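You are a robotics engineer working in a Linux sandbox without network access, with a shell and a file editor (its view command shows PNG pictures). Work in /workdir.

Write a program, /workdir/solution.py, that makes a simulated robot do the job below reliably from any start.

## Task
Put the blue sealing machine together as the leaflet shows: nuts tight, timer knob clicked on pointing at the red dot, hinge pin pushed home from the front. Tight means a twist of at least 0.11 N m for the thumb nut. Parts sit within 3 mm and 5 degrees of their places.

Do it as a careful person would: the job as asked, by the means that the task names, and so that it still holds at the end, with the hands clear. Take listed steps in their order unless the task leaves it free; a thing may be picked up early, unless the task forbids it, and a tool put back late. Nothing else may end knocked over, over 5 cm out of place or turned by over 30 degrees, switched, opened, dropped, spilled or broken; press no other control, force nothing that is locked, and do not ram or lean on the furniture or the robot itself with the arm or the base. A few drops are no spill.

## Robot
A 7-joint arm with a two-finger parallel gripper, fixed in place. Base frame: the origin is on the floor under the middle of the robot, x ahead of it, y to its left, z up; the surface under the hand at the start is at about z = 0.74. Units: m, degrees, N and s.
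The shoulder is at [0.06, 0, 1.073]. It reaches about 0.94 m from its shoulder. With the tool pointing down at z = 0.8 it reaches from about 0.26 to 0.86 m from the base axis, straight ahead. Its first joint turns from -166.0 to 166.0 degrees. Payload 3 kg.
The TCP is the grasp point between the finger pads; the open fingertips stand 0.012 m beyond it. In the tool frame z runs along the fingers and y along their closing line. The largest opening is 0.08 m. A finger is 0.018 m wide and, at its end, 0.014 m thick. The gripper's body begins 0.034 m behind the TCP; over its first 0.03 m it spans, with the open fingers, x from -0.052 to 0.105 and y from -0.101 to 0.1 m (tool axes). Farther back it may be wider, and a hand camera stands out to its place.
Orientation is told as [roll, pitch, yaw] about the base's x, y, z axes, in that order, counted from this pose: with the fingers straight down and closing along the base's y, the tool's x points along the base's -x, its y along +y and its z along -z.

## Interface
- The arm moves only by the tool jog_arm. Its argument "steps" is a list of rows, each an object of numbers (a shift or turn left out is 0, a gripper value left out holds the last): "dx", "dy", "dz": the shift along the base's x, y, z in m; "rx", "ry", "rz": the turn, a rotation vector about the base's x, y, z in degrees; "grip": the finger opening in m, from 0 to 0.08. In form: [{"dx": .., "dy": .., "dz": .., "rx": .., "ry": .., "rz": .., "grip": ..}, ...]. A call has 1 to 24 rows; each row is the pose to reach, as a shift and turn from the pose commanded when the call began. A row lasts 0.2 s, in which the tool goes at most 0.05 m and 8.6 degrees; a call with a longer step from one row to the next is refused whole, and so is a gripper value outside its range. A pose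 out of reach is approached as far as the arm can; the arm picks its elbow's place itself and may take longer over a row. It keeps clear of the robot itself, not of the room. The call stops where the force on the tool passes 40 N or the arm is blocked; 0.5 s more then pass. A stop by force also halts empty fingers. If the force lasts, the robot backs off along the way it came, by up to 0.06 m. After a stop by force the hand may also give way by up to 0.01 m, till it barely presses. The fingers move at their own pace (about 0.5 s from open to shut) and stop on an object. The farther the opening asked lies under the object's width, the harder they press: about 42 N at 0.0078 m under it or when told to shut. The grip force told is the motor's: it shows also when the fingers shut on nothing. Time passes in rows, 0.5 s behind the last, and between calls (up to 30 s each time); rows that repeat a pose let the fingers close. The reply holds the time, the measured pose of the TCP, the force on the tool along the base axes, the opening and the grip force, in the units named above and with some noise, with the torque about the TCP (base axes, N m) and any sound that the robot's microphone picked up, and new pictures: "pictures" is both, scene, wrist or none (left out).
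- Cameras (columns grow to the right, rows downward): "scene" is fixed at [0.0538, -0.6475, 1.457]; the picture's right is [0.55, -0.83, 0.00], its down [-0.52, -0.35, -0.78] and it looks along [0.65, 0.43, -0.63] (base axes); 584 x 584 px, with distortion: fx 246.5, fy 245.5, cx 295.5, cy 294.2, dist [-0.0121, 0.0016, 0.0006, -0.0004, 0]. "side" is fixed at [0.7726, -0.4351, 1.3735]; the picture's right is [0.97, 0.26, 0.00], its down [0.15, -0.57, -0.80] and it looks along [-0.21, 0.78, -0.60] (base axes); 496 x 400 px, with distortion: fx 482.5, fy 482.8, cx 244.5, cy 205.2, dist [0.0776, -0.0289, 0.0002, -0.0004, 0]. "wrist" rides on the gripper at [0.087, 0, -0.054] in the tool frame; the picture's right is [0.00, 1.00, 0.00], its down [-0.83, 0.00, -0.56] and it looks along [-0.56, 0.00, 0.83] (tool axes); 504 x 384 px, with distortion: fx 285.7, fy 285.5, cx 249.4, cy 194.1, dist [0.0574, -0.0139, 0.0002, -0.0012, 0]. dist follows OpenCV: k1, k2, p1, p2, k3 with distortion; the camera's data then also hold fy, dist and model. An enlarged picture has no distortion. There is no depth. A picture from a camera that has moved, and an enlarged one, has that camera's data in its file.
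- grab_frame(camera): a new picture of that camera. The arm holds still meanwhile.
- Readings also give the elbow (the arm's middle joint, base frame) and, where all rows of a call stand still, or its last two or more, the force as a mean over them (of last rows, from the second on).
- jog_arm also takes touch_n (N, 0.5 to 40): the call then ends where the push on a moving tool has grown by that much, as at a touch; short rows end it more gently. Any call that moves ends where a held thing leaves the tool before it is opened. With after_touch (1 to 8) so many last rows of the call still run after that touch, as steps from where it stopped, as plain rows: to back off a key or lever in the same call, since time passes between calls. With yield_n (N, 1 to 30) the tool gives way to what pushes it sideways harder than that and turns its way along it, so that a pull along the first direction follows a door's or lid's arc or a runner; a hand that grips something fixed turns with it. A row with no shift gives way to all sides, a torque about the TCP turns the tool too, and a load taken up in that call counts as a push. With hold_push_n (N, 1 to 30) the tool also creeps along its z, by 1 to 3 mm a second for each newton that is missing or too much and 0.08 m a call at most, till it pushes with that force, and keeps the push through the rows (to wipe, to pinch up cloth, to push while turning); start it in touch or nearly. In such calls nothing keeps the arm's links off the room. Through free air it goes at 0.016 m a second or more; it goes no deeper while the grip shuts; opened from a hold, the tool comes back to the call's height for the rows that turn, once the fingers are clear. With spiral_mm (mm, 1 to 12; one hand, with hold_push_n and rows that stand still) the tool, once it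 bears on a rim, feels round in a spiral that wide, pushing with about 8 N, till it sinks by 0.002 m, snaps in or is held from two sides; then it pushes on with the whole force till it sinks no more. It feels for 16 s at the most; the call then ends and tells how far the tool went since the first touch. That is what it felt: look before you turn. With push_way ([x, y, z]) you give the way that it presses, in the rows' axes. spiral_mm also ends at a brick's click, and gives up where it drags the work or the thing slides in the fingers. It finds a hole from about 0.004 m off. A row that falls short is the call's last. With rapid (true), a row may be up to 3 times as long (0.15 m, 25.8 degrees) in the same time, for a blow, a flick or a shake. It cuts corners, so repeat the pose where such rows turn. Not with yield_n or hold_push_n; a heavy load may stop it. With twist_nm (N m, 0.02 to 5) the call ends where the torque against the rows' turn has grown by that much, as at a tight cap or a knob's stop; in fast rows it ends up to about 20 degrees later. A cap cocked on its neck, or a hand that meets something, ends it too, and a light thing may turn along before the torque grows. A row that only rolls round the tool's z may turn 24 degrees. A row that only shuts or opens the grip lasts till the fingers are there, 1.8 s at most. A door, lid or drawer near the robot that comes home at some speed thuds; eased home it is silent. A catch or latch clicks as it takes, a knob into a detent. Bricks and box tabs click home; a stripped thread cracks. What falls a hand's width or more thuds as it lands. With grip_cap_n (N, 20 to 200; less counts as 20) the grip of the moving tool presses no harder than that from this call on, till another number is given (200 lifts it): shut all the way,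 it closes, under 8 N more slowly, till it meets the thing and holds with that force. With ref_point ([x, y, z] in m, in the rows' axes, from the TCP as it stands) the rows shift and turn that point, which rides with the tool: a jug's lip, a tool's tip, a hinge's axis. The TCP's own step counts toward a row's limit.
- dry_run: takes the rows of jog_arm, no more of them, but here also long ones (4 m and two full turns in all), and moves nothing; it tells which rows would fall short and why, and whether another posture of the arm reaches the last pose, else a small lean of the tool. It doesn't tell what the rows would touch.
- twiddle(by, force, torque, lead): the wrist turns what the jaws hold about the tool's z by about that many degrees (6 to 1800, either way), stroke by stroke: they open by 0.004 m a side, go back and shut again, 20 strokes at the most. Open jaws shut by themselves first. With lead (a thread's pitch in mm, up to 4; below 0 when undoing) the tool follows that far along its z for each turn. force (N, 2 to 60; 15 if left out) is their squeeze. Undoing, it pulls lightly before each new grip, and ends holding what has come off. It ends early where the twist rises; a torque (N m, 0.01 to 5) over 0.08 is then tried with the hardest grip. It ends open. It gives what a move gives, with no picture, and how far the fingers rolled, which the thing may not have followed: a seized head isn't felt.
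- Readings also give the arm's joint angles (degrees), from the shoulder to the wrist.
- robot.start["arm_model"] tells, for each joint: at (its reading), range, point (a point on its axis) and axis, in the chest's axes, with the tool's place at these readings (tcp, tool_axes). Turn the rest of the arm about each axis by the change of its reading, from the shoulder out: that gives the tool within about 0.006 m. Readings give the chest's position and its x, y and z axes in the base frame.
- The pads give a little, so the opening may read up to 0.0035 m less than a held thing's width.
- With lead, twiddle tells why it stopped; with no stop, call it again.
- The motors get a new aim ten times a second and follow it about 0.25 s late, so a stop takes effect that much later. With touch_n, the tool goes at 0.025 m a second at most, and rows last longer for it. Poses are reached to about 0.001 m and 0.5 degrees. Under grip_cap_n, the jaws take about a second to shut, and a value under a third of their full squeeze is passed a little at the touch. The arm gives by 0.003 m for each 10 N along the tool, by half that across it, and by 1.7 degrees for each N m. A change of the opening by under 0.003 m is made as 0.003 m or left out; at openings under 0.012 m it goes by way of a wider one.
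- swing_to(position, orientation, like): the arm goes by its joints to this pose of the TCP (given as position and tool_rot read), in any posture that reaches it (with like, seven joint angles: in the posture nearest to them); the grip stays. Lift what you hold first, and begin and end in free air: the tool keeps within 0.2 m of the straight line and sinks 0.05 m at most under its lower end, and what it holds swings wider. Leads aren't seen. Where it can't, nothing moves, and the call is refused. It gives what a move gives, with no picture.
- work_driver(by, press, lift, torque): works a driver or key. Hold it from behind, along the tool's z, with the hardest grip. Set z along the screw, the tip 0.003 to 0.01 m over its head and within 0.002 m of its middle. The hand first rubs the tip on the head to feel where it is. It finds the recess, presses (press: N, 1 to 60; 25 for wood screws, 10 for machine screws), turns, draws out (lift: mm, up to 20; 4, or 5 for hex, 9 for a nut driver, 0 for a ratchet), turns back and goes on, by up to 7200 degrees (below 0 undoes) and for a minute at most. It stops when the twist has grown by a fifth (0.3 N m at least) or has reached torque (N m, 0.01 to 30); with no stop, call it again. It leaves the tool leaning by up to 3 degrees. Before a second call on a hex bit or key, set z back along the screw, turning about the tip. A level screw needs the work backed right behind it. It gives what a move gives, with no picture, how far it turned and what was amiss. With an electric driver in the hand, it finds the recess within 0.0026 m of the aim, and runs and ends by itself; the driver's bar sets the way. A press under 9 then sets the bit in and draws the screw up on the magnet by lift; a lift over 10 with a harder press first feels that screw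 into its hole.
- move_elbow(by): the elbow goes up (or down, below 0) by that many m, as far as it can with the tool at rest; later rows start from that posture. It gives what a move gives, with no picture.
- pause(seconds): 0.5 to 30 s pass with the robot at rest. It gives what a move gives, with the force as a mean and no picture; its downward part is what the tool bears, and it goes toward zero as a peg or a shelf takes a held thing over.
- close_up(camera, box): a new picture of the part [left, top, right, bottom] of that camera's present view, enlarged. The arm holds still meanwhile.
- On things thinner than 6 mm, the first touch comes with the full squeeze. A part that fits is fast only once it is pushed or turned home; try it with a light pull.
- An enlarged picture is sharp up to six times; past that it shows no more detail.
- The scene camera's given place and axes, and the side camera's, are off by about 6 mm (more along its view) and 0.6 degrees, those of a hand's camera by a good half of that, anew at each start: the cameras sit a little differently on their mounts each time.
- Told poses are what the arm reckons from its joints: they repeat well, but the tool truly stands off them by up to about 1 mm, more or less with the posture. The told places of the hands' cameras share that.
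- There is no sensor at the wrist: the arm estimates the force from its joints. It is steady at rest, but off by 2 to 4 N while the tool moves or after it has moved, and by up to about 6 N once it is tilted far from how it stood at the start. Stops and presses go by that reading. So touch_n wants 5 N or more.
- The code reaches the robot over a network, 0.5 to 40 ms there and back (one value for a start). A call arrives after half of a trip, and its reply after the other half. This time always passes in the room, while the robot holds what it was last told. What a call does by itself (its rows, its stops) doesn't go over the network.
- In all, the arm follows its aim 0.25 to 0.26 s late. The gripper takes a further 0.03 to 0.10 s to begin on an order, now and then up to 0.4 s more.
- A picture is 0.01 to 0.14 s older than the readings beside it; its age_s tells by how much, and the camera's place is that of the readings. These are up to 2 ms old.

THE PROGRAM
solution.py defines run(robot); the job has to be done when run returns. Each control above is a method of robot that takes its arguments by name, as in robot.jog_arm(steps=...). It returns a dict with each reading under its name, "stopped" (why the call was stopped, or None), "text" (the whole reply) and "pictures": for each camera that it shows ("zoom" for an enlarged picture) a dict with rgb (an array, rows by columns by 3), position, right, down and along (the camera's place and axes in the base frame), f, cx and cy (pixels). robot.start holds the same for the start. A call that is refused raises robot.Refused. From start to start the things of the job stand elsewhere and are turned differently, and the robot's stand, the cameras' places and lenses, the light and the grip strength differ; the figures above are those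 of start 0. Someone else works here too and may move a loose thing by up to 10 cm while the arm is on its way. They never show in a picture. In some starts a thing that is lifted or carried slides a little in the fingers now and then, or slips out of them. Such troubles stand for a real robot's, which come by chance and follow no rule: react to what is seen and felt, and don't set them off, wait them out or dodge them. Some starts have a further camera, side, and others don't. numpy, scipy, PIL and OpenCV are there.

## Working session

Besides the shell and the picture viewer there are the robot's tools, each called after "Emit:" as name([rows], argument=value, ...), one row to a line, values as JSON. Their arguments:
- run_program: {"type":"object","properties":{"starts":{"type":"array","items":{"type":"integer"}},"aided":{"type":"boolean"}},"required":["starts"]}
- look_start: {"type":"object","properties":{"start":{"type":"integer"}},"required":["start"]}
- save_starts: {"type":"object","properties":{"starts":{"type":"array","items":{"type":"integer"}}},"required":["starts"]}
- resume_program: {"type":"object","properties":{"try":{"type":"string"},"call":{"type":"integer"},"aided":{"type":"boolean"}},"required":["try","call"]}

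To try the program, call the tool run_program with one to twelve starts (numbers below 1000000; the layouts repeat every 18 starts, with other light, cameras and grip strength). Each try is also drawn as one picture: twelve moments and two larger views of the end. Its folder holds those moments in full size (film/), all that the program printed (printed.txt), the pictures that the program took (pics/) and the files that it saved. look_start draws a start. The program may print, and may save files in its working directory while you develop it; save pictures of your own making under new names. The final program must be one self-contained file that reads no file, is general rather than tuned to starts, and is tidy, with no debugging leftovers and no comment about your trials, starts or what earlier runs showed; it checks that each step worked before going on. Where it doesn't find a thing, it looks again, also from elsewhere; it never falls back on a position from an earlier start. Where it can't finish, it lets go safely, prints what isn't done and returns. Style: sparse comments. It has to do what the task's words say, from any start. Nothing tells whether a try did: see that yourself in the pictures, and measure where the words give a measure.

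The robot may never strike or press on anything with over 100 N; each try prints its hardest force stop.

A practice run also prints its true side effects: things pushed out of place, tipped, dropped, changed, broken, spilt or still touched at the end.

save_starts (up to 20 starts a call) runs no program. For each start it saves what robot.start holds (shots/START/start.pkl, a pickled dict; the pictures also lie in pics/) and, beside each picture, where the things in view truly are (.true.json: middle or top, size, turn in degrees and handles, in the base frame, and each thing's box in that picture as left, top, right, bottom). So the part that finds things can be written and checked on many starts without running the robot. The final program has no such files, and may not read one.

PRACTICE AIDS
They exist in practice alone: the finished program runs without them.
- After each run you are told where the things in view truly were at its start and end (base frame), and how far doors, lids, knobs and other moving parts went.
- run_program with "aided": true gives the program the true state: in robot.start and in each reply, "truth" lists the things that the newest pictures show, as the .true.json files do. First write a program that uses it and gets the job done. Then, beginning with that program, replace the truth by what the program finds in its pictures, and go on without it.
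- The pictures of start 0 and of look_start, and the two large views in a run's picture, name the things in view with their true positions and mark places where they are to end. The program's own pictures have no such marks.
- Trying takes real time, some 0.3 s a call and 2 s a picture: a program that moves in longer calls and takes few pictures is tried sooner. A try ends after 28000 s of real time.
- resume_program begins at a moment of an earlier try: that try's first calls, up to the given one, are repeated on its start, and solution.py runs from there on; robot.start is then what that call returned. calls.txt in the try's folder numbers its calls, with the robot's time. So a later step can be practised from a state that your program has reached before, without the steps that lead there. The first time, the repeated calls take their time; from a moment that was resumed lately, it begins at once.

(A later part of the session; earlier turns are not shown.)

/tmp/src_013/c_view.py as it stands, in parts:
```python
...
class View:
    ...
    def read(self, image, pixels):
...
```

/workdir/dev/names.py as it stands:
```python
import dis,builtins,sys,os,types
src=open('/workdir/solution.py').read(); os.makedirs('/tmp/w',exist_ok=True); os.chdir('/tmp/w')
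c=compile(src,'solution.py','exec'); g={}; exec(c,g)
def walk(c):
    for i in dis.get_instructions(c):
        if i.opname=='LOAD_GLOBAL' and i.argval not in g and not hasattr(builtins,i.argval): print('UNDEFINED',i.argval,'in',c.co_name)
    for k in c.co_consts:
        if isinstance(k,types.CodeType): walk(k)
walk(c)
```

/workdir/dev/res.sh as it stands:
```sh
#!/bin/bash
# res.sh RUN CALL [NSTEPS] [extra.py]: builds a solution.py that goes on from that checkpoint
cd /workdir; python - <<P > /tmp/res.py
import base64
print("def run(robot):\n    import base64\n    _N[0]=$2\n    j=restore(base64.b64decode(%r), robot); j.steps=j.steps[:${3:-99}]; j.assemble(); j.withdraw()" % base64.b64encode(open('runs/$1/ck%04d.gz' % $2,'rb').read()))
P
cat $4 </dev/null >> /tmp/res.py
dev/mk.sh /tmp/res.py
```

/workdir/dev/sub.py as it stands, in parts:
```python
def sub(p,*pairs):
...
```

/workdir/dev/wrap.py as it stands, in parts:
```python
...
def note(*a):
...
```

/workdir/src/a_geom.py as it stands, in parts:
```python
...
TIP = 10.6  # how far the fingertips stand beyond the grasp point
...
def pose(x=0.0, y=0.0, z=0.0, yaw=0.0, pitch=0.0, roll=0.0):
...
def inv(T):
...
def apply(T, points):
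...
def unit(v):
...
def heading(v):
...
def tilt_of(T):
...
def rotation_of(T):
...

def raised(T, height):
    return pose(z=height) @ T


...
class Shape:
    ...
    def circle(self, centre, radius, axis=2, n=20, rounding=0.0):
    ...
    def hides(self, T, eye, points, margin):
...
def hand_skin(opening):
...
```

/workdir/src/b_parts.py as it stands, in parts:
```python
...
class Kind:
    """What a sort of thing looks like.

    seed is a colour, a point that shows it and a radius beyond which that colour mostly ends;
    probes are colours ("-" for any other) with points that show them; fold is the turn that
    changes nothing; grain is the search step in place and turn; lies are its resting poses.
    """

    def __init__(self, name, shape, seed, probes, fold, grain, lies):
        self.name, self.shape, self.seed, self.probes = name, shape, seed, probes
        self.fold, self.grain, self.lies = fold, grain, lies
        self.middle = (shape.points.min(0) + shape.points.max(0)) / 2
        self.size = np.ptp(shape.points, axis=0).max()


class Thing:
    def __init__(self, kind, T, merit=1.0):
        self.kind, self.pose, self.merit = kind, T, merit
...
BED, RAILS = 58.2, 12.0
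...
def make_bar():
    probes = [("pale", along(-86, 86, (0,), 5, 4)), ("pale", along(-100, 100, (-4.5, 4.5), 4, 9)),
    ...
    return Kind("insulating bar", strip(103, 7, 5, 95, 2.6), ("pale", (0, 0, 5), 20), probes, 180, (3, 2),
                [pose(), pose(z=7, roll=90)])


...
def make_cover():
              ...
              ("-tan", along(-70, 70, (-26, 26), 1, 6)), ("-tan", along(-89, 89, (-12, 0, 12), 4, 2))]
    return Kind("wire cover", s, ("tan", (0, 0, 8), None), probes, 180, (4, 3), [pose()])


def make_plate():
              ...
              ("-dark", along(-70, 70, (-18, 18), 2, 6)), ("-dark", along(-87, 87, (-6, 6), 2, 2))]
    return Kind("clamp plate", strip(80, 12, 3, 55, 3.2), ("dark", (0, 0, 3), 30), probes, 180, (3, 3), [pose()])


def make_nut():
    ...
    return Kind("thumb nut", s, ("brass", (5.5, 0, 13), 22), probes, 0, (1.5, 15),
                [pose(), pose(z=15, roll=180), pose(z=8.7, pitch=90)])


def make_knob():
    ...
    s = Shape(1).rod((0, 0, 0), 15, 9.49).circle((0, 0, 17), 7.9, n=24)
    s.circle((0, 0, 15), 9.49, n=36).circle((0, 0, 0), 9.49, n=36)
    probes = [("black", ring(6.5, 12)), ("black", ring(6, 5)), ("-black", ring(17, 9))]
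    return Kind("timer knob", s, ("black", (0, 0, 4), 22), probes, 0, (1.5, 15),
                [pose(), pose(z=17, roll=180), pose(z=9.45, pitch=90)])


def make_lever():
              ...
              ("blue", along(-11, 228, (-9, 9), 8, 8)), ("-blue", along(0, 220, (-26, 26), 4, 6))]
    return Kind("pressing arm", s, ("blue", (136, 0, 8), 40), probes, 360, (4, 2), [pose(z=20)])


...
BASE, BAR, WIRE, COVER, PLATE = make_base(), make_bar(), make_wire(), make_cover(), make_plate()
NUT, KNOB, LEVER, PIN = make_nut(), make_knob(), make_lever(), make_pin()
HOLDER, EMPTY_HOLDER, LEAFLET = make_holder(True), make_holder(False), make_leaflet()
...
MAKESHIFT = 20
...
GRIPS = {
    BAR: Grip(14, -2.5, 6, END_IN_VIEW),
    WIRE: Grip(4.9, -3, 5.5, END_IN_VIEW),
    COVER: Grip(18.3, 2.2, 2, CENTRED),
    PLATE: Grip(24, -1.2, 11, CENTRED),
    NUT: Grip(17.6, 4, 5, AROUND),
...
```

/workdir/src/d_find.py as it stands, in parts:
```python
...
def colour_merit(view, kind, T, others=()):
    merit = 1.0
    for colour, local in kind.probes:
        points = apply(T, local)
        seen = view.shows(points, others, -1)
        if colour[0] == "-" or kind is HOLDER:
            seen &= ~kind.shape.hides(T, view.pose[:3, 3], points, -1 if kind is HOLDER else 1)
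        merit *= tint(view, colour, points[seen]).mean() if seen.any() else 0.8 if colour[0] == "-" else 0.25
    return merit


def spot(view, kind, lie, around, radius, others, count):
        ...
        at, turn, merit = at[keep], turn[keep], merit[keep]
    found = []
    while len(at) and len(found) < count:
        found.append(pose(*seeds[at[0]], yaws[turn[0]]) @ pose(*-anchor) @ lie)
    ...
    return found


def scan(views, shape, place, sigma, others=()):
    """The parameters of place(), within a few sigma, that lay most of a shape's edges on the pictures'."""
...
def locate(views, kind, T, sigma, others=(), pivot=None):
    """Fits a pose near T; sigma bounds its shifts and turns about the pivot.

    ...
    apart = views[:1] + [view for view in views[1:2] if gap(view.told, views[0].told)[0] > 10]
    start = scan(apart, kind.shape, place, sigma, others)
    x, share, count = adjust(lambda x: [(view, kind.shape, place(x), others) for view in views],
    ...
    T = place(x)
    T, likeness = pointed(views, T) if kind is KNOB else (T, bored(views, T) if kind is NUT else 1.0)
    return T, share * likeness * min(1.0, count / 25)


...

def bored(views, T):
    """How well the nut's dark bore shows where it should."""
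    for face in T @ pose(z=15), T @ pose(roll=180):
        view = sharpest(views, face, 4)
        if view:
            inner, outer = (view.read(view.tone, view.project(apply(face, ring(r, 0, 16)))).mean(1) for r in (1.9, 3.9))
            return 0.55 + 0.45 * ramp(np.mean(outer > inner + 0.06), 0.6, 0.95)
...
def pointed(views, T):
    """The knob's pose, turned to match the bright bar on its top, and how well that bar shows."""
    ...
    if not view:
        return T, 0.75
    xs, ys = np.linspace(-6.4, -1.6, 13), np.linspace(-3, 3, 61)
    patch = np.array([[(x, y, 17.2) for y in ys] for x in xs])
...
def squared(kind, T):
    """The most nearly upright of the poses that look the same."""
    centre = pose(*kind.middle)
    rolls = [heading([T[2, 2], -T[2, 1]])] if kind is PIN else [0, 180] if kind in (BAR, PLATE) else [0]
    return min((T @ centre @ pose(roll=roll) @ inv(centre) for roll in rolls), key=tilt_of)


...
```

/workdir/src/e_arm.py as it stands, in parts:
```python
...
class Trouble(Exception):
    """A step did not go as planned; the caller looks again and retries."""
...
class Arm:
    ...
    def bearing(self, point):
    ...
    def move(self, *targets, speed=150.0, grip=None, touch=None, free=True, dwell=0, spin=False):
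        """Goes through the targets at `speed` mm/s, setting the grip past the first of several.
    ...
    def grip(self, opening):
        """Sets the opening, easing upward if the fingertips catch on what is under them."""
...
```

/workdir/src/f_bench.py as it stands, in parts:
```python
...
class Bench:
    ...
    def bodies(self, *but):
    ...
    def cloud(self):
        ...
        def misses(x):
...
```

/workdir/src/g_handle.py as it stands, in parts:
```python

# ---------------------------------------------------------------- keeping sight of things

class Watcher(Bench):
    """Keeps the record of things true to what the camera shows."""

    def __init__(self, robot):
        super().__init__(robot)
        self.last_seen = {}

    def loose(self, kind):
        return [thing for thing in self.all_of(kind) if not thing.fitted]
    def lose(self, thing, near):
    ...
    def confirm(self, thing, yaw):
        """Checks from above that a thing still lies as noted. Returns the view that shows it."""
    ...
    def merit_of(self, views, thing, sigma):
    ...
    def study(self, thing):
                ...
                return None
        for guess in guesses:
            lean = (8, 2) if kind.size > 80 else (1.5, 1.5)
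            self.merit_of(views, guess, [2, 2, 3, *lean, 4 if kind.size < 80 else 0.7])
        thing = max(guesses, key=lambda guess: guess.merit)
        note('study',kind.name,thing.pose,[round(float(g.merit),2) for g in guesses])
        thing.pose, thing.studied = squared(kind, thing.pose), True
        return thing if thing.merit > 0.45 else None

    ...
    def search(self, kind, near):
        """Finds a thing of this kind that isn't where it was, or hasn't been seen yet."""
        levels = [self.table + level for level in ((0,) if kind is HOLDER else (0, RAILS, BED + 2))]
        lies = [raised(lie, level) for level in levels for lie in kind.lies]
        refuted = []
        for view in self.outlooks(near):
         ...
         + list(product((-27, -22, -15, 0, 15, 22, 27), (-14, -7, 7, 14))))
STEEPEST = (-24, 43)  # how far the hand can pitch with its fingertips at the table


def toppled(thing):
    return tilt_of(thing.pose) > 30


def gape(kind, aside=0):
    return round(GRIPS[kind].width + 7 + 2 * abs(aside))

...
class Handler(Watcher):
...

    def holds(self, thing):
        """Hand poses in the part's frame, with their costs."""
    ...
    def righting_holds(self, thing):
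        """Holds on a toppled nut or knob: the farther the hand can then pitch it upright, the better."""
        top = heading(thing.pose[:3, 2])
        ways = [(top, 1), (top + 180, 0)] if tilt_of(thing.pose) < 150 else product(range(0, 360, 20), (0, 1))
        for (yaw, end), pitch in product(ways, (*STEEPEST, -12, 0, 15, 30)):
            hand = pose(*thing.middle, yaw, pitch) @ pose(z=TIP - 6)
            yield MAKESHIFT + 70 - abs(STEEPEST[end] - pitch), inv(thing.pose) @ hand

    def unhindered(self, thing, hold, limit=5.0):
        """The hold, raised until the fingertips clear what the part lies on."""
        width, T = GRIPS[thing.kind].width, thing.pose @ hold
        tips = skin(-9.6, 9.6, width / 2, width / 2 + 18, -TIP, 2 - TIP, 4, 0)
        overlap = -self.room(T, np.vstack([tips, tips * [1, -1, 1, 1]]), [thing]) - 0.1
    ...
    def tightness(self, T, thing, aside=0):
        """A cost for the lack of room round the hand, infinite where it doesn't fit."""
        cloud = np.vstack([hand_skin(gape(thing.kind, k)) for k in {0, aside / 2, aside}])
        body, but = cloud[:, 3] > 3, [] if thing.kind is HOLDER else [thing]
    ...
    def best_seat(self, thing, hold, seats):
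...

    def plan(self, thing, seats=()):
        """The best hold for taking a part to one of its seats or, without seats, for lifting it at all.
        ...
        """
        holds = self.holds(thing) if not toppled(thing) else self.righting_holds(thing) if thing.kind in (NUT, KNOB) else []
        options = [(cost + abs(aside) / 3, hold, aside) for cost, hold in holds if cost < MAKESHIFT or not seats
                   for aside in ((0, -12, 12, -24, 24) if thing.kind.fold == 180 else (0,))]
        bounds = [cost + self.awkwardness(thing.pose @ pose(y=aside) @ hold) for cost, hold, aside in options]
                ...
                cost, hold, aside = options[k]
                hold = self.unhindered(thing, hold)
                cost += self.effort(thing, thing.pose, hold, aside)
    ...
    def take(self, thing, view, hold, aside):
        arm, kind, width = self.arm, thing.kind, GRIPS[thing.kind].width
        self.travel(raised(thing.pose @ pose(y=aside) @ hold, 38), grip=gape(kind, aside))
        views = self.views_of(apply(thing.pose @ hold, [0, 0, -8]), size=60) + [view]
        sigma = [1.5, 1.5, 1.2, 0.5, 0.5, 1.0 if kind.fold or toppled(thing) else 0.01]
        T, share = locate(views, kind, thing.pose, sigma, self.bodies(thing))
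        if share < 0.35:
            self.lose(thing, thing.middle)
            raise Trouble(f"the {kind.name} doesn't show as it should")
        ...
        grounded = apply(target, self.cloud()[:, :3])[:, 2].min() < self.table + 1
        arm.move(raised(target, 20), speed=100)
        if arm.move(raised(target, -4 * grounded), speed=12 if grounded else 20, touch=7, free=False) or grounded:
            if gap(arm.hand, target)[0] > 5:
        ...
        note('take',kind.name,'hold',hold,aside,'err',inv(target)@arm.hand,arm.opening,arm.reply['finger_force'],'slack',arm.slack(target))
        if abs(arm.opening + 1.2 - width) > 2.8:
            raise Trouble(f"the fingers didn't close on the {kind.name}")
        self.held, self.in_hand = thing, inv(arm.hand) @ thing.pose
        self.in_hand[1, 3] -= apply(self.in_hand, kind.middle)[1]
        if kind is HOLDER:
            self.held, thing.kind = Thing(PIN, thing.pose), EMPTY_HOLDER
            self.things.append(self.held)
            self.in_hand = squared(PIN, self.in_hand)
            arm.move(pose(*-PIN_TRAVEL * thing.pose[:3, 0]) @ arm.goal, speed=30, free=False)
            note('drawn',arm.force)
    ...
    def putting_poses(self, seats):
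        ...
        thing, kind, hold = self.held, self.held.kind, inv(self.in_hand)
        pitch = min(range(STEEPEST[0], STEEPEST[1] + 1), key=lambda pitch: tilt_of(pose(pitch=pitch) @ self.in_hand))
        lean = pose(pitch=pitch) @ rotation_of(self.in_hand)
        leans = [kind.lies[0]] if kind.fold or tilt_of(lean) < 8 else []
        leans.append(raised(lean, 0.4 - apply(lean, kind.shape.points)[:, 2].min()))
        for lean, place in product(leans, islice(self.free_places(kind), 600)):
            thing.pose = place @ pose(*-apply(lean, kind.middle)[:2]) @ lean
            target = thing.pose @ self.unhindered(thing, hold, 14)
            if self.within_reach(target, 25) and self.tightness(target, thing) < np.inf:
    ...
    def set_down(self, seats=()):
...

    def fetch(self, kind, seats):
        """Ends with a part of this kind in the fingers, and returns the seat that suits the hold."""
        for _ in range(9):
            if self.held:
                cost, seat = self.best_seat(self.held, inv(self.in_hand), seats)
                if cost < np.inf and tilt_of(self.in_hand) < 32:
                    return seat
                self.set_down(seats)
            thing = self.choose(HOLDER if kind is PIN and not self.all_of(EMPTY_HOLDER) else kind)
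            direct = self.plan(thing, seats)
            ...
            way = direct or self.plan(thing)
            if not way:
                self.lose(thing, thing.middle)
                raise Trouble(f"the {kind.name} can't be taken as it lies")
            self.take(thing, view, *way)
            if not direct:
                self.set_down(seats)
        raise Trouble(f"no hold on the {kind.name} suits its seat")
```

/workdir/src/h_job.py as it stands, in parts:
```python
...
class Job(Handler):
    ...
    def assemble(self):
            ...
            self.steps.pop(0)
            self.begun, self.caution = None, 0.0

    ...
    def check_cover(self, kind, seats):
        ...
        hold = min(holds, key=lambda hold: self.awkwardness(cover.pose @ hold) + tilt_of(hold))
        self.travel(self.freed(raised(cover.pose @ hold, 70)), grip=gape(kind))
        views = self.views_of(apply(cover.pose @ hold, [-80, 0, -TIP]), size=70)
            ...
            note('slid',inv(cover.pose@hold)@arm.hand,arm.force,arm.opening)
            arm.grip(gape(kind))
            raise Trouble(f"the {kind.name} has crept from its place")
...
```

View /workdir/pics/m.png

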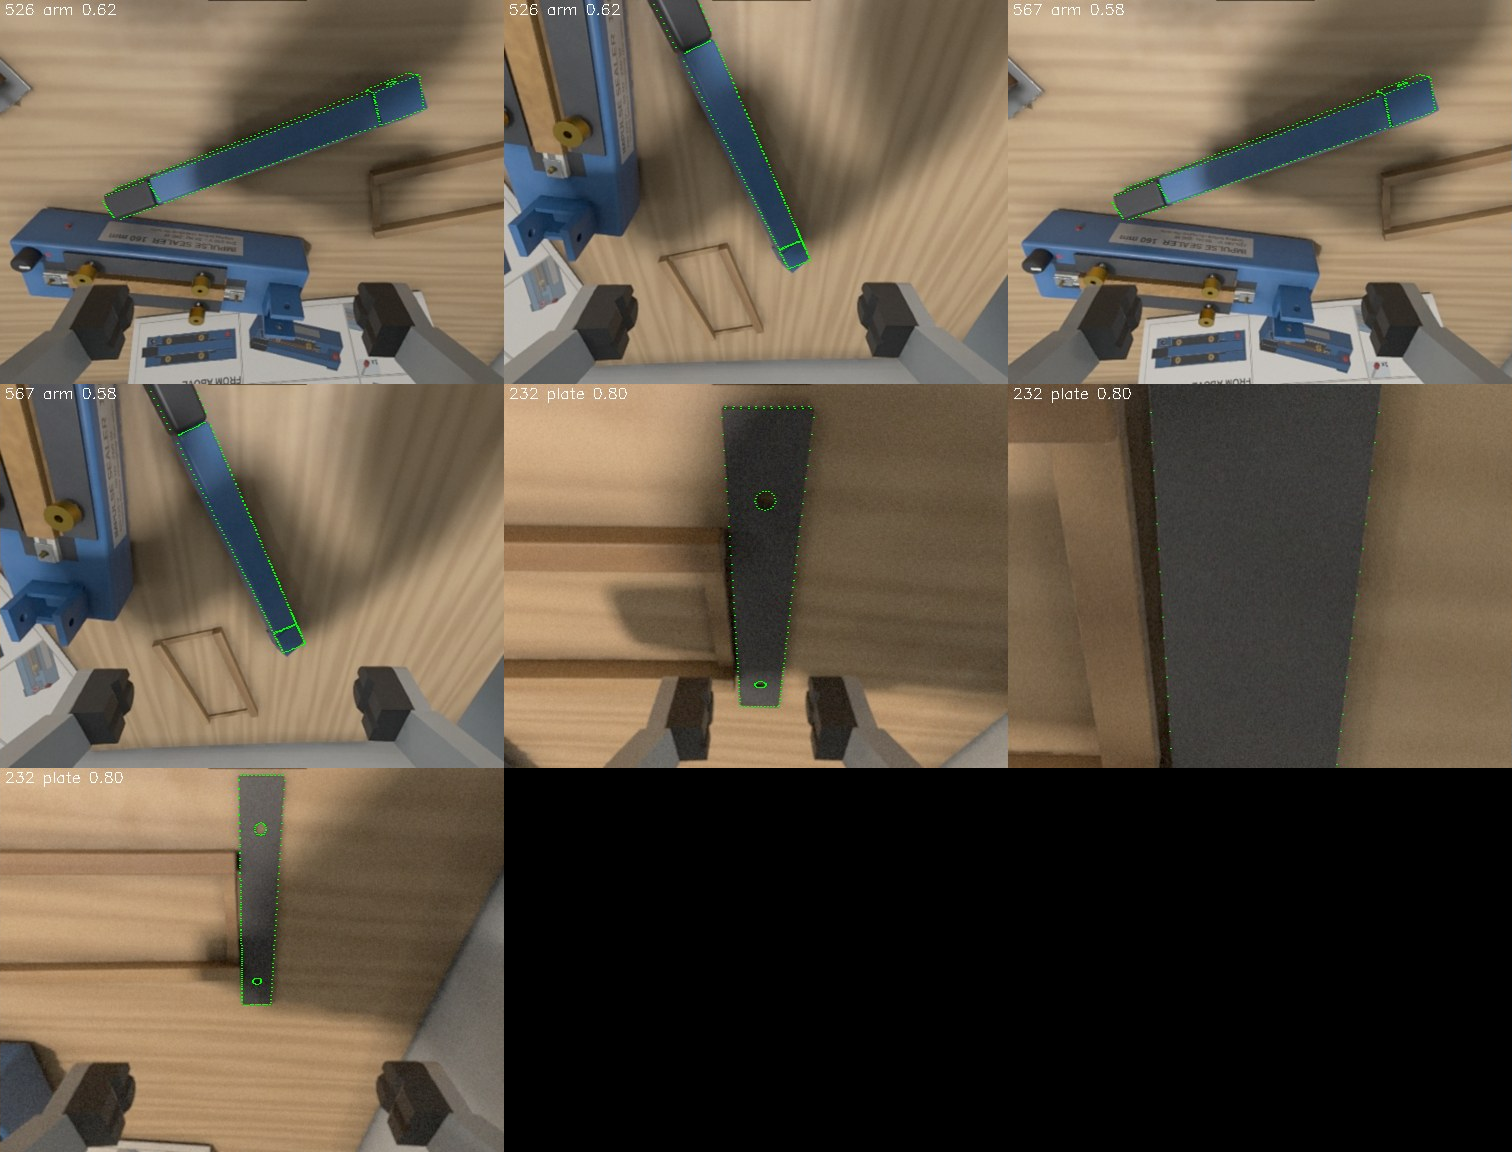

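```bash
cd /workdir; python - <<'E'
exec(open('dev/sub.py').read())
sub('a_geom.py','''def raised(T, height):''','''def roll_of(T):
    return heading([T[2, 2], T[2, 1]])


def raised(T, height):''')
sub('b_parts.py','''    changes nothing; grain is the search step in place and turn; lies are its resting poses.
    """

    def __init__(self, name, shape, seed, probes, fold, grain, lies):
        self.name, self.shape, self.seed, self.probes = name, shape, seed, probes
        self.fold, self.grain, self.lies = fold, grain, lies
''','''    changes nothing; grain is the search step in place and turn; lies are its resting poses, and
    rolls turn them into others that look much the same from above.
    """

    def __init__(self, name, shape, seed, probes, fold, grain, lies, rolls=()):
        self.name, self.shape, self.seed, self.probes = name, shape, seed, probes
        self.fold, self.grain, self.lies, self.rolls = fold, grain, lies, rolls
''','''        self.size = np.ptp(shape.points, axis=0).max()
''','''        self.size = np.ptp(shape.points, axis=0).max()

    def rolled(self, T, angle):
        return T @ pose(*self.middle, roll=angle) @ pose(*-self.middle)
''','''                [pose(), pose(z=7, roll=90)])''','''                [pose()], (90,))''',
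'''probes, 180, (4, 3), [pose()])''','''probes, 180, (4, 3), [pose()], (-20, 20))''',
'''("dark", (0, 0, 3), 30), probes, 180, (3, 3), [pose()])''','''("dark", (0, 0, 3), 30), probes, 180, (3, 3),
                [pose()], (-28, 28))''',
'''pose(z=8.7, pitch=90)])''','''pose(z=8.7, pitch=90)], (180,))''','''pose(z=9.45, pitch=90)])''','''pose(z=9.45, pitch=90)], (180,))''',
'''.circle((0, 0, 0), 9.49, n=36)''','''.circle((0, 0, 0), 9.49, n=36).circle((0, 0, 0), 3.3)''',
'''(4, 2), [pose(z=20)])''','''(4, 2), [pose(z=20)], (-90, -33, 33, 90, 180))''')
sub('d_find.py','''        if colour[0] == "-" or kind is HOLDER:
            seen &= ~kind.shape.hides(T, view.pose[:3, 3], points, -1 if kind is HOLDER else 1)
''','''        if kind is HOLDER:
            seen &= ~kind.shape.hides(T, eye, points, -1)
        elif colour[0] == "-":
            seen &= ~kind.shape.hides(T, eye, points + 60 * unit(points - eye), 1)
''','''    merit = 1.0
    for colour, local in kind.probes:
        points = apply(T, local)''','''    merit, eye = 1.0, view.pose[:3, 3]
    for colour, local in kind.probes:
        points = apply(T, local)''','''    found = []
    while len(at) and len(found) < count:''','''    found = []
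    while len(at) and len(found) < count * (3 if len(yaws) > 1 and not kind.fold else 1):''',
'''    start = scan(apart, kind.shape''','''    start = scan(views if kind.size < 80 else apart, kind.shape''',
'''    T, likeness = pointed(views, T) if kind is KNOB else (T, bored(views, T) if kind is NUT else 1.0)
    return T, share * likeness * min(1.0, count / 25)
''','''    T, likeness = pointed(views, T) if kind is KNOB else (T, bored(views, T, pose(z=15)) if kind is NUT else 1.0)
    return T, share * likeness * min(1.0, count / 25)
''','''def bored(views, T):
    """How well the nut's dark bore shows where it should."""
    for face in T @ pose(z=15), T @ pose(roll=180):
''','''def bored(views, T, *tops):
    """How well a dark bore shows where it should."""
    for face in [T @ top for top in tops] + [T @ pose(roll=180)]:
''','for r in (1.9, 3.9))','for r in (1.9, 4.3))','''        return T, 0.75
''','''        return T, 0.95 * bored(views, T)
''','''    centre = pose(*kind.middle)
    rolls = [heading([T[2, 2], -T[2, 1]])] if kind is PIN else [0, 180] if kind in (BAR, PLATE) else [0]
    return min((T @ centre @ pose(roll=roll) @ inv(centre) for roll in rolls), key=tilt_of)
''','''    rolls = [-roll_of(T)] if kind is PIN else [0, 180] if kind in (BAR, PLATE) else [0]
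    return min((kind.rolled(T, roll) for roll in rolls), key=tilt_of)
''')
sub('g_handle.py','''        for guess in guesses:
            lean = (8, 2) if kind.size > 80 else (1.5, 1.5)
            self.merit_of(views, guess, [2, 2, 3, *lean, 4 if kind.size < 80 else 0.7])
        thing = max(guesses, key=lambda guess: guess.merit)
        note('study',kind.name,thing.pose,[round(float(g.merit),2) for g in guesses])
        thing.pose, thing.studied = squared(kind, thing.pose), True
''','''        rolled = [Thing(kind, kind.rolled(thing.pose, roll)) for roll in kind.rolls]
        for guess in guesses + rolled:
            self.merit_of(views, guess, [2, 2, 3, 8, 2, 0.7] if kind.size > 80 else [2, 2, 3, 1.5, 1.5, 4])
        thing = max(guesses + rolled, key=lambda guess: guess.merit - 0.08 * (guess in rolled))
        note('study',kind.name,thing.pose,[round(float(g.merit),2) for g in guesses+rolled])
        thing.pose, thing.studied = squared(kind, thing.pose), True
        if not toppled(thing):
            thing.pose = kind.rolled(thing.pose, -roll_of(thing.pose))
''','''        levels = [self.table + level for level in ((0,) if kind is HOLDER else (0, RAILS, BED + 2))]
        lies = [raised(lie, level) for level in levels for lie in kind.lies]
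''','''        levels = (0,) if kind is HOLDER else (0, BED + 2) if kind.size < 80 else (0, RAILS, BED + 2)
        lies = [raised(lie, self.table + level) for level in levels for lie in kind.lies]
''','''# ---------------------------------------------------------------- keeping sight of things
''','''# ---------------------------------------------------------------- keeping sight of things

def toppled(thing):
    return abs(roll_of(thing.pose)) > 9 if thing.kind.fold else tilt_of(thing.pose) > 30

''','''STEEPEST = (-24, 43)  # how far the hand can pitch with its fingertips at the table


def toppled(thing):
    return tilt_of(thing.pose) > 30
''','''TIPPINGS = [pose(pitch=pitch) for pitch in range(-24, 44)] + [pose(roll=roll) for roll in range(-46, 47)]


def tipping_for(in_hand):
    """The lean of the hand, close above the table, that brings what it holds nearest to upright."""
    return max(TIPPINGS, key=lambda T: T[2, :3] @ in_hand[:3, 2])
''','''        """Holds on a toppled nut or knob: the farther the hand can then pitch it upright, the better."""
        top = heading(thing.pose[:3, 2])
        ways = [(top, 1), (top + 180, 0)] if tilt_of(thing.pose) < 150 else product(range(0, 360, 20), (0, 1))
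        for (yaw, end), pitch in product(ways, (*STEEPEST, -12, 0, 15, 30)):
            hand = pose(*thing.middle, yaw, pitch) @ pose(z=TIP - 6)
            yield MAKESHIFT + 70 - abs(STEEPEST[end] - pitch), inv(thing.pose) @ hand
''','''        """Holds on a toppled part: the nearer to upright the hand can then tip it, the better."""
        if thing.kind.fold:
            spine = pose(*thing.middle) @ rotation_of(thing.pose) @ pose(roll=-roll_of(thing.pose))
            hands = [(abs(x) / 4, spine @ pose(x, 0, 0, yaw, pitch, roll) @ pose(z=TIP - 12)) for x, yaw, pitch, roll
                     in product((0, -22, 22, -60, 60), (0, 180), (0, -15, 15), (0, -9, 9, -18, 18))]
        else:
            yaws = heading(thing.pose[:3, 2]) + np.arange(0, 360, 180 if tilt_of(thing.pose) < 150 else 20)
            hands = [(0, pose(*thing.middle, yaw, pitch) @ pose(z=TIP - 6)) for yaw in yaws for pitch in (-24, -12, 0, 15, 30, 43)]
        for cost, hand in hands:
            in_hand = inv(hand) @ thing.pose
            tipped = tipping_for(in_hand)
            yield MAKESHIFT + cost + tilt_of(tipped @ in_hand) + (tilt_of(hand) ** 2 + tilt_of(tipped) ** 2) / 300, inv(in_hand)
''','''    def unhindered(self, thing, hold, limit=5.0):
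        """The hold, raised until the fingertips clear what the part lies on."""
        width, T = GRIPS[thing.kind].width, thing.pose @ hold
''','''    def unhindered(self, thing, hold):
        """The hold, raised until the fingertips clear what the part lies on."""
        width, T = GRIPS[thing.kind].width, thing.pose @ hold
        limit = 14 if thing is self.held or toppled(thing) and thing.kind.fold else 5
''','self.unhindered(thing, hold, 14)','self.unhindered(thing, hold)',
'''def gape(kind, aside=0):
    return round(GRIPS[kind].width + 7 + 2 * abs(aside))''','''def gape(thing, aside=0):
    return round(GRIPS[thing.kind].width + (16 if toppled(thing) and thing.kind.fold else 7) + 2 * abs(aside))''',
'gape(thing.kind, k)','gape(thing, k)','gape(kind, aside)','gape(thing, aside)',
'''        holds = self.holds(thing) if not toppled(thing) else self.righting_holds(thing) if thing.kind in (NUT, KNOB) else []
        options = [(cost + abs(aside) / 3, hold, aside) for cost, hold in holds if cost < MAKESHIFT or not seats
''','''        holds = [(cost + 30 * self.misses_at(thing.pose @ hold), hold) for cost, hold
                 in (self.righting_holds if toppled(thing) else self.holds)(thing) if cost < MAKESHIFT or not seats]
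        options = [(cost + abs(aside) / 3, hold, aside) for cost, hold in holds
''','''    def plan(self, thing, seats=()):''','''    def misses_at(self, T):
        return sum(np.linalg.norm(T[:3, 3] - M[:3, 3]) < 32 and abs(T[:3, 1] @ M[:3, 1]) > 0.9 for M in self.misses)

    def plan(self, thing, seats=()):''','''    def holds(self, thing):''','''    def __init__(self, robot):
        super().__init__(robot)
        self.misses = []  # hand poses at which a grasp has failed

    def holds(self, thing):''','''        T, share = locate(views, kind, thing.pose, sigma, self.bodies(thing))
        if share < 0.35:
''','''        T, share = locate(views, kind, thing.pose, sigma, self.bodies(thing))
        if share < 0.35 or locate(views[:-1], kind, T, np.full(6, 0.3), self.bodies(thing))[1] < 0.25:
''','''        arm.move(raised(target, 20), speed=100)
''','''        self.misses.append(target)
        arm.move(raised(target, 20), speed=100)
''','''        if abs(arm.opening + 1.2 - width) > 2.8:
            raise Trouble(f"the fingers didn't close on the {kind.name}")
        self.held, self.in_hand = thing, inv(arm.hand) @ thing.pose
''','''        square = abs(arm.opening + 0.9 - width) < 2.4
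        if not (square or toppled(thing) and arm.opening > 2):
            raise Trouble(f"the fingers didn't close on the {kind.name}")
        self.misses.pop()
        self.held, self.in_hand = thing, inv(arm.hand) @ thing.pose
        if square and kind in (LEVER, COVER) and abs(roll_of(self.in_hand)) < 35:
            self.in_hand = kind.rolled(self.in_hand, -roll_of(self.in_hand))
''','''        pitch = min(range(STEEPEST[0], STEEPEST[1] + 1), key=lambda pitch: tilt_of(pose(pitch=pitch) @ self.in_hand))
        lean = pose(pitch=pitch) @ rotation_of(self.in_hand)
        leans = [kind.lies[0]] if kind.fold or tilt_of(lean) < 8 else []
        leans.append(raised(lean, 0.4 - apply(lean, kind.shape.points)[:, 2].min()))
''','''        tipped, cloud = tipping_for(self.in_hand), hand_skin(gape(thing))
        lean = tipped @ self.in_hand
        lowest = min(apply(lean, kind.shape.points)[:, 2].min(), (apply(tipped, cloud[:, :3])[:, 2] - cloud[:, 3]).min())
        leans = [kind.lies[0]] if kind is PIN or tilt_of(lean) < (16 if kind.fold else 8) else []
        leans.append(raised(lean, 0.4 - lowest))
''','''            if not way:
                self.lose(thing, thing.middle)
                raise Trouble(f"the {kind.name} can't be taken as it lies")
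            self.take(thing, view, *way)
            if not direct:
                self.set_down(seats)
''','''            if not way:
                self.make_room(thing)
                continue
            self.take(thing, view, *way)
            if not direct:
                self.set_down(seats)
''','''    def fetch(self, kind, seats):''','''    def make_room(self, thing):
        """Moves away a loose part that keeps the fingers from this one."""
        others = [other for other in self.things if other.kind in GRIPS and other.kind is not HOLDER
                  and not other.fitted and other is not thing]
        for other in sorted(others, key=lambda other: np.linalg.norm(other.middle - thing.middle) - other.kind.size / 4)[:2]:
            self.things.remove(other)
            freed = self.plan(thing)
            self.things.append(other)
            view = freed and self.confirm(other, self.arm.bearing(other.middle))
            way = view and self.plan(other)
            if way:
                self.take(other, view, *way)
                return self.set_down()
        self.lose(thing, thing.middle)
        raise Trouble(f"the {thing.kind.name} can't be taken as it lies")

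    def fetch(self, kind, seats):''','''            if self.held:
                cost, seat = self.best_seat(self.held, inv(self.in_hand), seats)
                if cost < np.inf and tilt_of(self.in_hand) < 32:
                    return seat
                self.set_down(seats)
''','''            if self.held and self.held.kind is kind and tilt_of(self.in_hand) < 32:
                cost, seat = self.best_seat(self.held, inv(self.in_hand), seats)
                if cost < np.inf:
                    return seat
            if self.held:
                self.set_down(seats)
''')
sub('h_job.py','grip=gape(kind))','grip=gape(cover))','arm.grip(gape(kind))','arm.grip(gape(cover))',
'''            self.begun, self.caution = None, 0.0''','''            self.begun, self.caution, self.misses = None, 0.0, []''')
E
sed -n '/def set_down/,/def make_room/p' src/g_handle.py | head -5; dev/res.sh 023_start54 520 1; ls runs/023_start54/ck05* runs/023_start68/ck04* runs/023_start62/ck03* runs/023_start60/ck04* runs/023_start56/ck02* runs/023_start57/ck0[23]* | tr '\n' ' '
```

```text
    def set_down(self, seats=()):
        arm, thing, chosen = self.arm, self.held, None
        for target, handy in islice(self.putting_poses(seats), 40):
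            chosen = target if handy or chosen is None else chosen
            if handy:
runs/023_start54/ck0502.gz runs/023_start54/ck0517.gz runs/023_start54/ck0558.gz runs/023_start56/ck0204.gz runs/023_start56/ck0220.gz runs/023_start56/ck0236.gz runs/023_start56/ck0246.gz runs/023_start56/ck0256.gz runs/023_start56/ck0266.gz runs/023_start56/ck0276.gz runs/023_start57/ck0205.gz runs/023_start57/ck0239.gz runs/023_start57/ck0249.gz runs/023_start57/ck0279.gz runs/023_start57/ck0299.gz runs/023_start57/ck0308.gz runs/023_start57/ck0317.gz runs/023_start57/ck0326.gz runs/023_start57/ck0335.gz runs/023_start60/ck0419.gz runs/023_start60/ck0422.gz runs/023_start60/ck0472.gz runs/023_start62/ck0326.gz runs/023_start62/ck0337.gz runs/023_start68/ck0400.gz runs/023_start68/ck0432.gz runs/023_start68/ck0435.gz runs/023_start68/ck0456.gz runs/023_start68/ck0497.gz Traceback (most recent call last):
  File "<stdin>", line 2, in <module>
FileNotFoundError: [Errno 2] No such file or directory: 'runs/023_start54/ck0520.gz'
```

```bash
cd /workdir; wc -l src/*.py; ls dev runs | head -80; cat dev/mk.sh dev/res.sh dev/wrap.py dev/drop.py
```

```text
  215 src/a_geom.py
  192 src/b_parts.py
  146 src/c_view.py
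  202 src/d_find.py
  178 src/e_arm.py
  214 src/f_bench.py
  426 src/g_handle.py
  347 src/h_job.py
 1920 total
dev:
colstat.py
drop.py
exp1.py
exp2.py
feas.py
fitbase.py
fitfing.py
fitparts.py
handm.py
hist.py
layouts.pkl
leaf.py
lg.sh
lib.py
lib0.py
mk.sh
mont.py
names.py
replay.py
res.sh
shapefit.py
show.py
showlog.py
sub.py
testfind.py
tl.py
tr.py
tri.py
wrap.py
zoomreg.py

runs:
002_start4
003_start4
004_start4
005_start3
006_start3
007_start19
007_start20
007_start23
007_start27
007_start28
007_start29
007_start31
007_start32
007_start34
007_start7
008_start28
008_start29
008_start3
009_start28
009_start29
010_start22
010_start27
011_start27
012_start13
012_start17
012_start27
012_start28
013_start17
013_start28
014_start0
014_start3
014_start5
015_start0
015_start3
015_start5
016_start0
016_start3
016_start5
017_start0
017_start10
017_start3
017_start5
018_start0
018_start10
018_start3
018_start5
019_start38
#!/bin/bash
cd /workdir; cat src/*.py $1 dev/wrap.py > solution.py; python dev/names.py
#!/bin/bash
# res.sh RUN CALL [NSTEPS] [extra.py]: builds a solution.py that goes on from that checkpoint
cd /workdir; python - <<P > /tmp/res.py
import base64
print("def run(robot):\n    import base64\n    _N[0]=$2\n    j=restore(base64.b64decode(%r), robot); j.steps=j.steps[:${3:-99}]; j.assemble(); j.withdraw()" % base64.b64encode(open('runs/$1/ck%04d.gz' % $2,'rb').read()))
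P
cat $4 </dev/null >> /tmp/res.py
dev/mk.sh /tmp/res.py

# ======== dev wrapper
import time, pickle, traceback, os
np.set_printoptions(precision=2, suppress=True, linewidth=200)
_LOG = open('log.txt', 'w'); _N = [0, 0.0]; _FITS = []; _T0 = time.time(); _TRUTH = {}
def _fmt(a):
    if isinstance(a, np.ndarray) and a.shape == (4, 4):
        return '<%.1f %.1f %.1f|r%.1f p%.1f y%.1f>' % (*a[:3, 3], *Rotation.from_matrix(a[:3, :3]).as_euler('xyz', degrees=True))
    return '%.2f' % a if isinstance(a, (float, np.floating)) else str(a)
def note(*a):
    print(f'[{_N[0]} t{_N[1]:.0f}]', *map(_fmt, a), file=_LOG, flush=True)
class _Robot:
    def __init__(s, r): s._r = r; s.start = r.start; s.Refused = r.Refused; s._f = open('replies.txt', 'w'); s._p = open('replies.pkl', 'wb'); pickle.dump(r.start, s._p)
    def __getattr__(s, n):
        def call(**k):
            _N[0] += 1; r = getattr(s._r, n)(**k); _N[1] = r.get('t', _N[1])
            pickle.dump((n, k, {**r, 'pictures': {c: {a: b for a, b in p.items() if a != 'rgb'} for c, p in r.get('pictures', {}).items()}}), s._p); s._p.flush()
            if n not in ('close_up', 'grab_frame'):
                print(_N[0], n, {a: b for a, b in k.items() if a != 'steps'}, len(k.get('steps', [])), ' | '.join(l for l in r['text'].split('\n') if not l.startswith(('chest', 'elbow'))), file=s._f, flush=True)
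            return r
        return call
def shot(name, views, items):
    ims = []
    for v in views:
        im = (255 * (v.rgb[:, :, ::-1] / 255.) ** 0.7).astype(np.uint8).copy()
        for it in items:
            for p in v.edges_of(*it)[1]: im[int(round(p[1])), int(round(p[0]))] = (0, 255, 0); im[int(round(p[1])), int(round(p[0])) + 1] = (0, 255, 0)
        cv2.putText(im, f'{_N[0]} {name}', (4, 14), 0, .5, (255, 255, 255)); ims.append(cv2.resize(im, (504, 384)))
    cv2.imwrite(f'v{_N[0]:04d}_{name.split()[0]}.jpg', np.hstack(ims), [1, 88])
_locate = locate
def locate(views, kind, T, sigma, others=(), pivot=None):
    import sys
    R, share = _locate(views, kind, T, sigma, others, pivot)
    who = sys._getframe(1).f_code.co_name
    if who not in ('detect', '<listcomp>', 'calibrate'):
        note('  ', who, kind.name.split()[-1], R, 'moved', inv(T) @ R, share)
        shot(f'{kind.name.split()[-1]} {share:.2f}', views, [(kind.shape, R, others)])
    return R, share
class _P(pickle.Pickler):
    def persistent_id(s, o):
        if isinstance(o, Kind): return 'K' + o.name
        if isinstance(o, _Robot): return 'R'
        if isinstance(o, type) and globals().get(o.__name__) is o and o.__name__ in ('Job', 'Arm', 'Thing', 'Camera'): return 'C' + o.__name__
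def checkpoint(job):
    import gzip
    steps = job.steps; job.steps = len(steps)
    with gzip.open(f'ck{_N[0]:04d}.gz', 'wb') as f: _P(f).dump(job)
    job.steps = steps
def restore(data, robot):
    import gzip, io
    class U(pickle.Unpickler):
        def persistent_load(s, i):
            return robot if i == 'R' else globals()[i[1:]] if i[0] == 'C' else next(k for k in globals().values() if isinstance(k, Kind) and k.name == i[1:])
    old = U(io.BytesIO(gzip.decompress(data))).load()
    init = Arm.__init__; Arm.__init__ = lambda s, r: None; job = Job(robot); Arm.__init__ = init
    steps = job.steps[-old.steps:]; job.__dict__.update(old.__dict__); job.steps = steps
    return job
_run = run
def run(robot):
    try: _run(_Robot(robot))
    except Exception: note(traceback.format_exc()); print(traceback.format_exc()[-600:])
    note('end', time.time() - _T0, time.process_time())
_take=Job.take; _dropped=set(); _rng=np.random.default_rng(1)
def _t(s,thing,view,hold,aside):
    _take(s,thing,view,hold,aside)
    if len(s.steps) in _dropped: return
    _dropped.add(len(s.steps)); a=s.arm
    up=s.aloft(a.goal); mid=a.between(a.goal,up,10); mid=mid[int(len(mid)*_rng.uniform(.3,.6))]
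    try: a.move(mid,up,speed=170,grip=a.opening+4)
    except Trouble: pass
    a.grip(0); raise Trouble('TEST the held thing left the tool')
Job.take=_t
def _s(s,kind,seats):
    s.start_nut(seats); s.arm.move(raised(s.arm.goal,30))
Job.screw_on=_s
```

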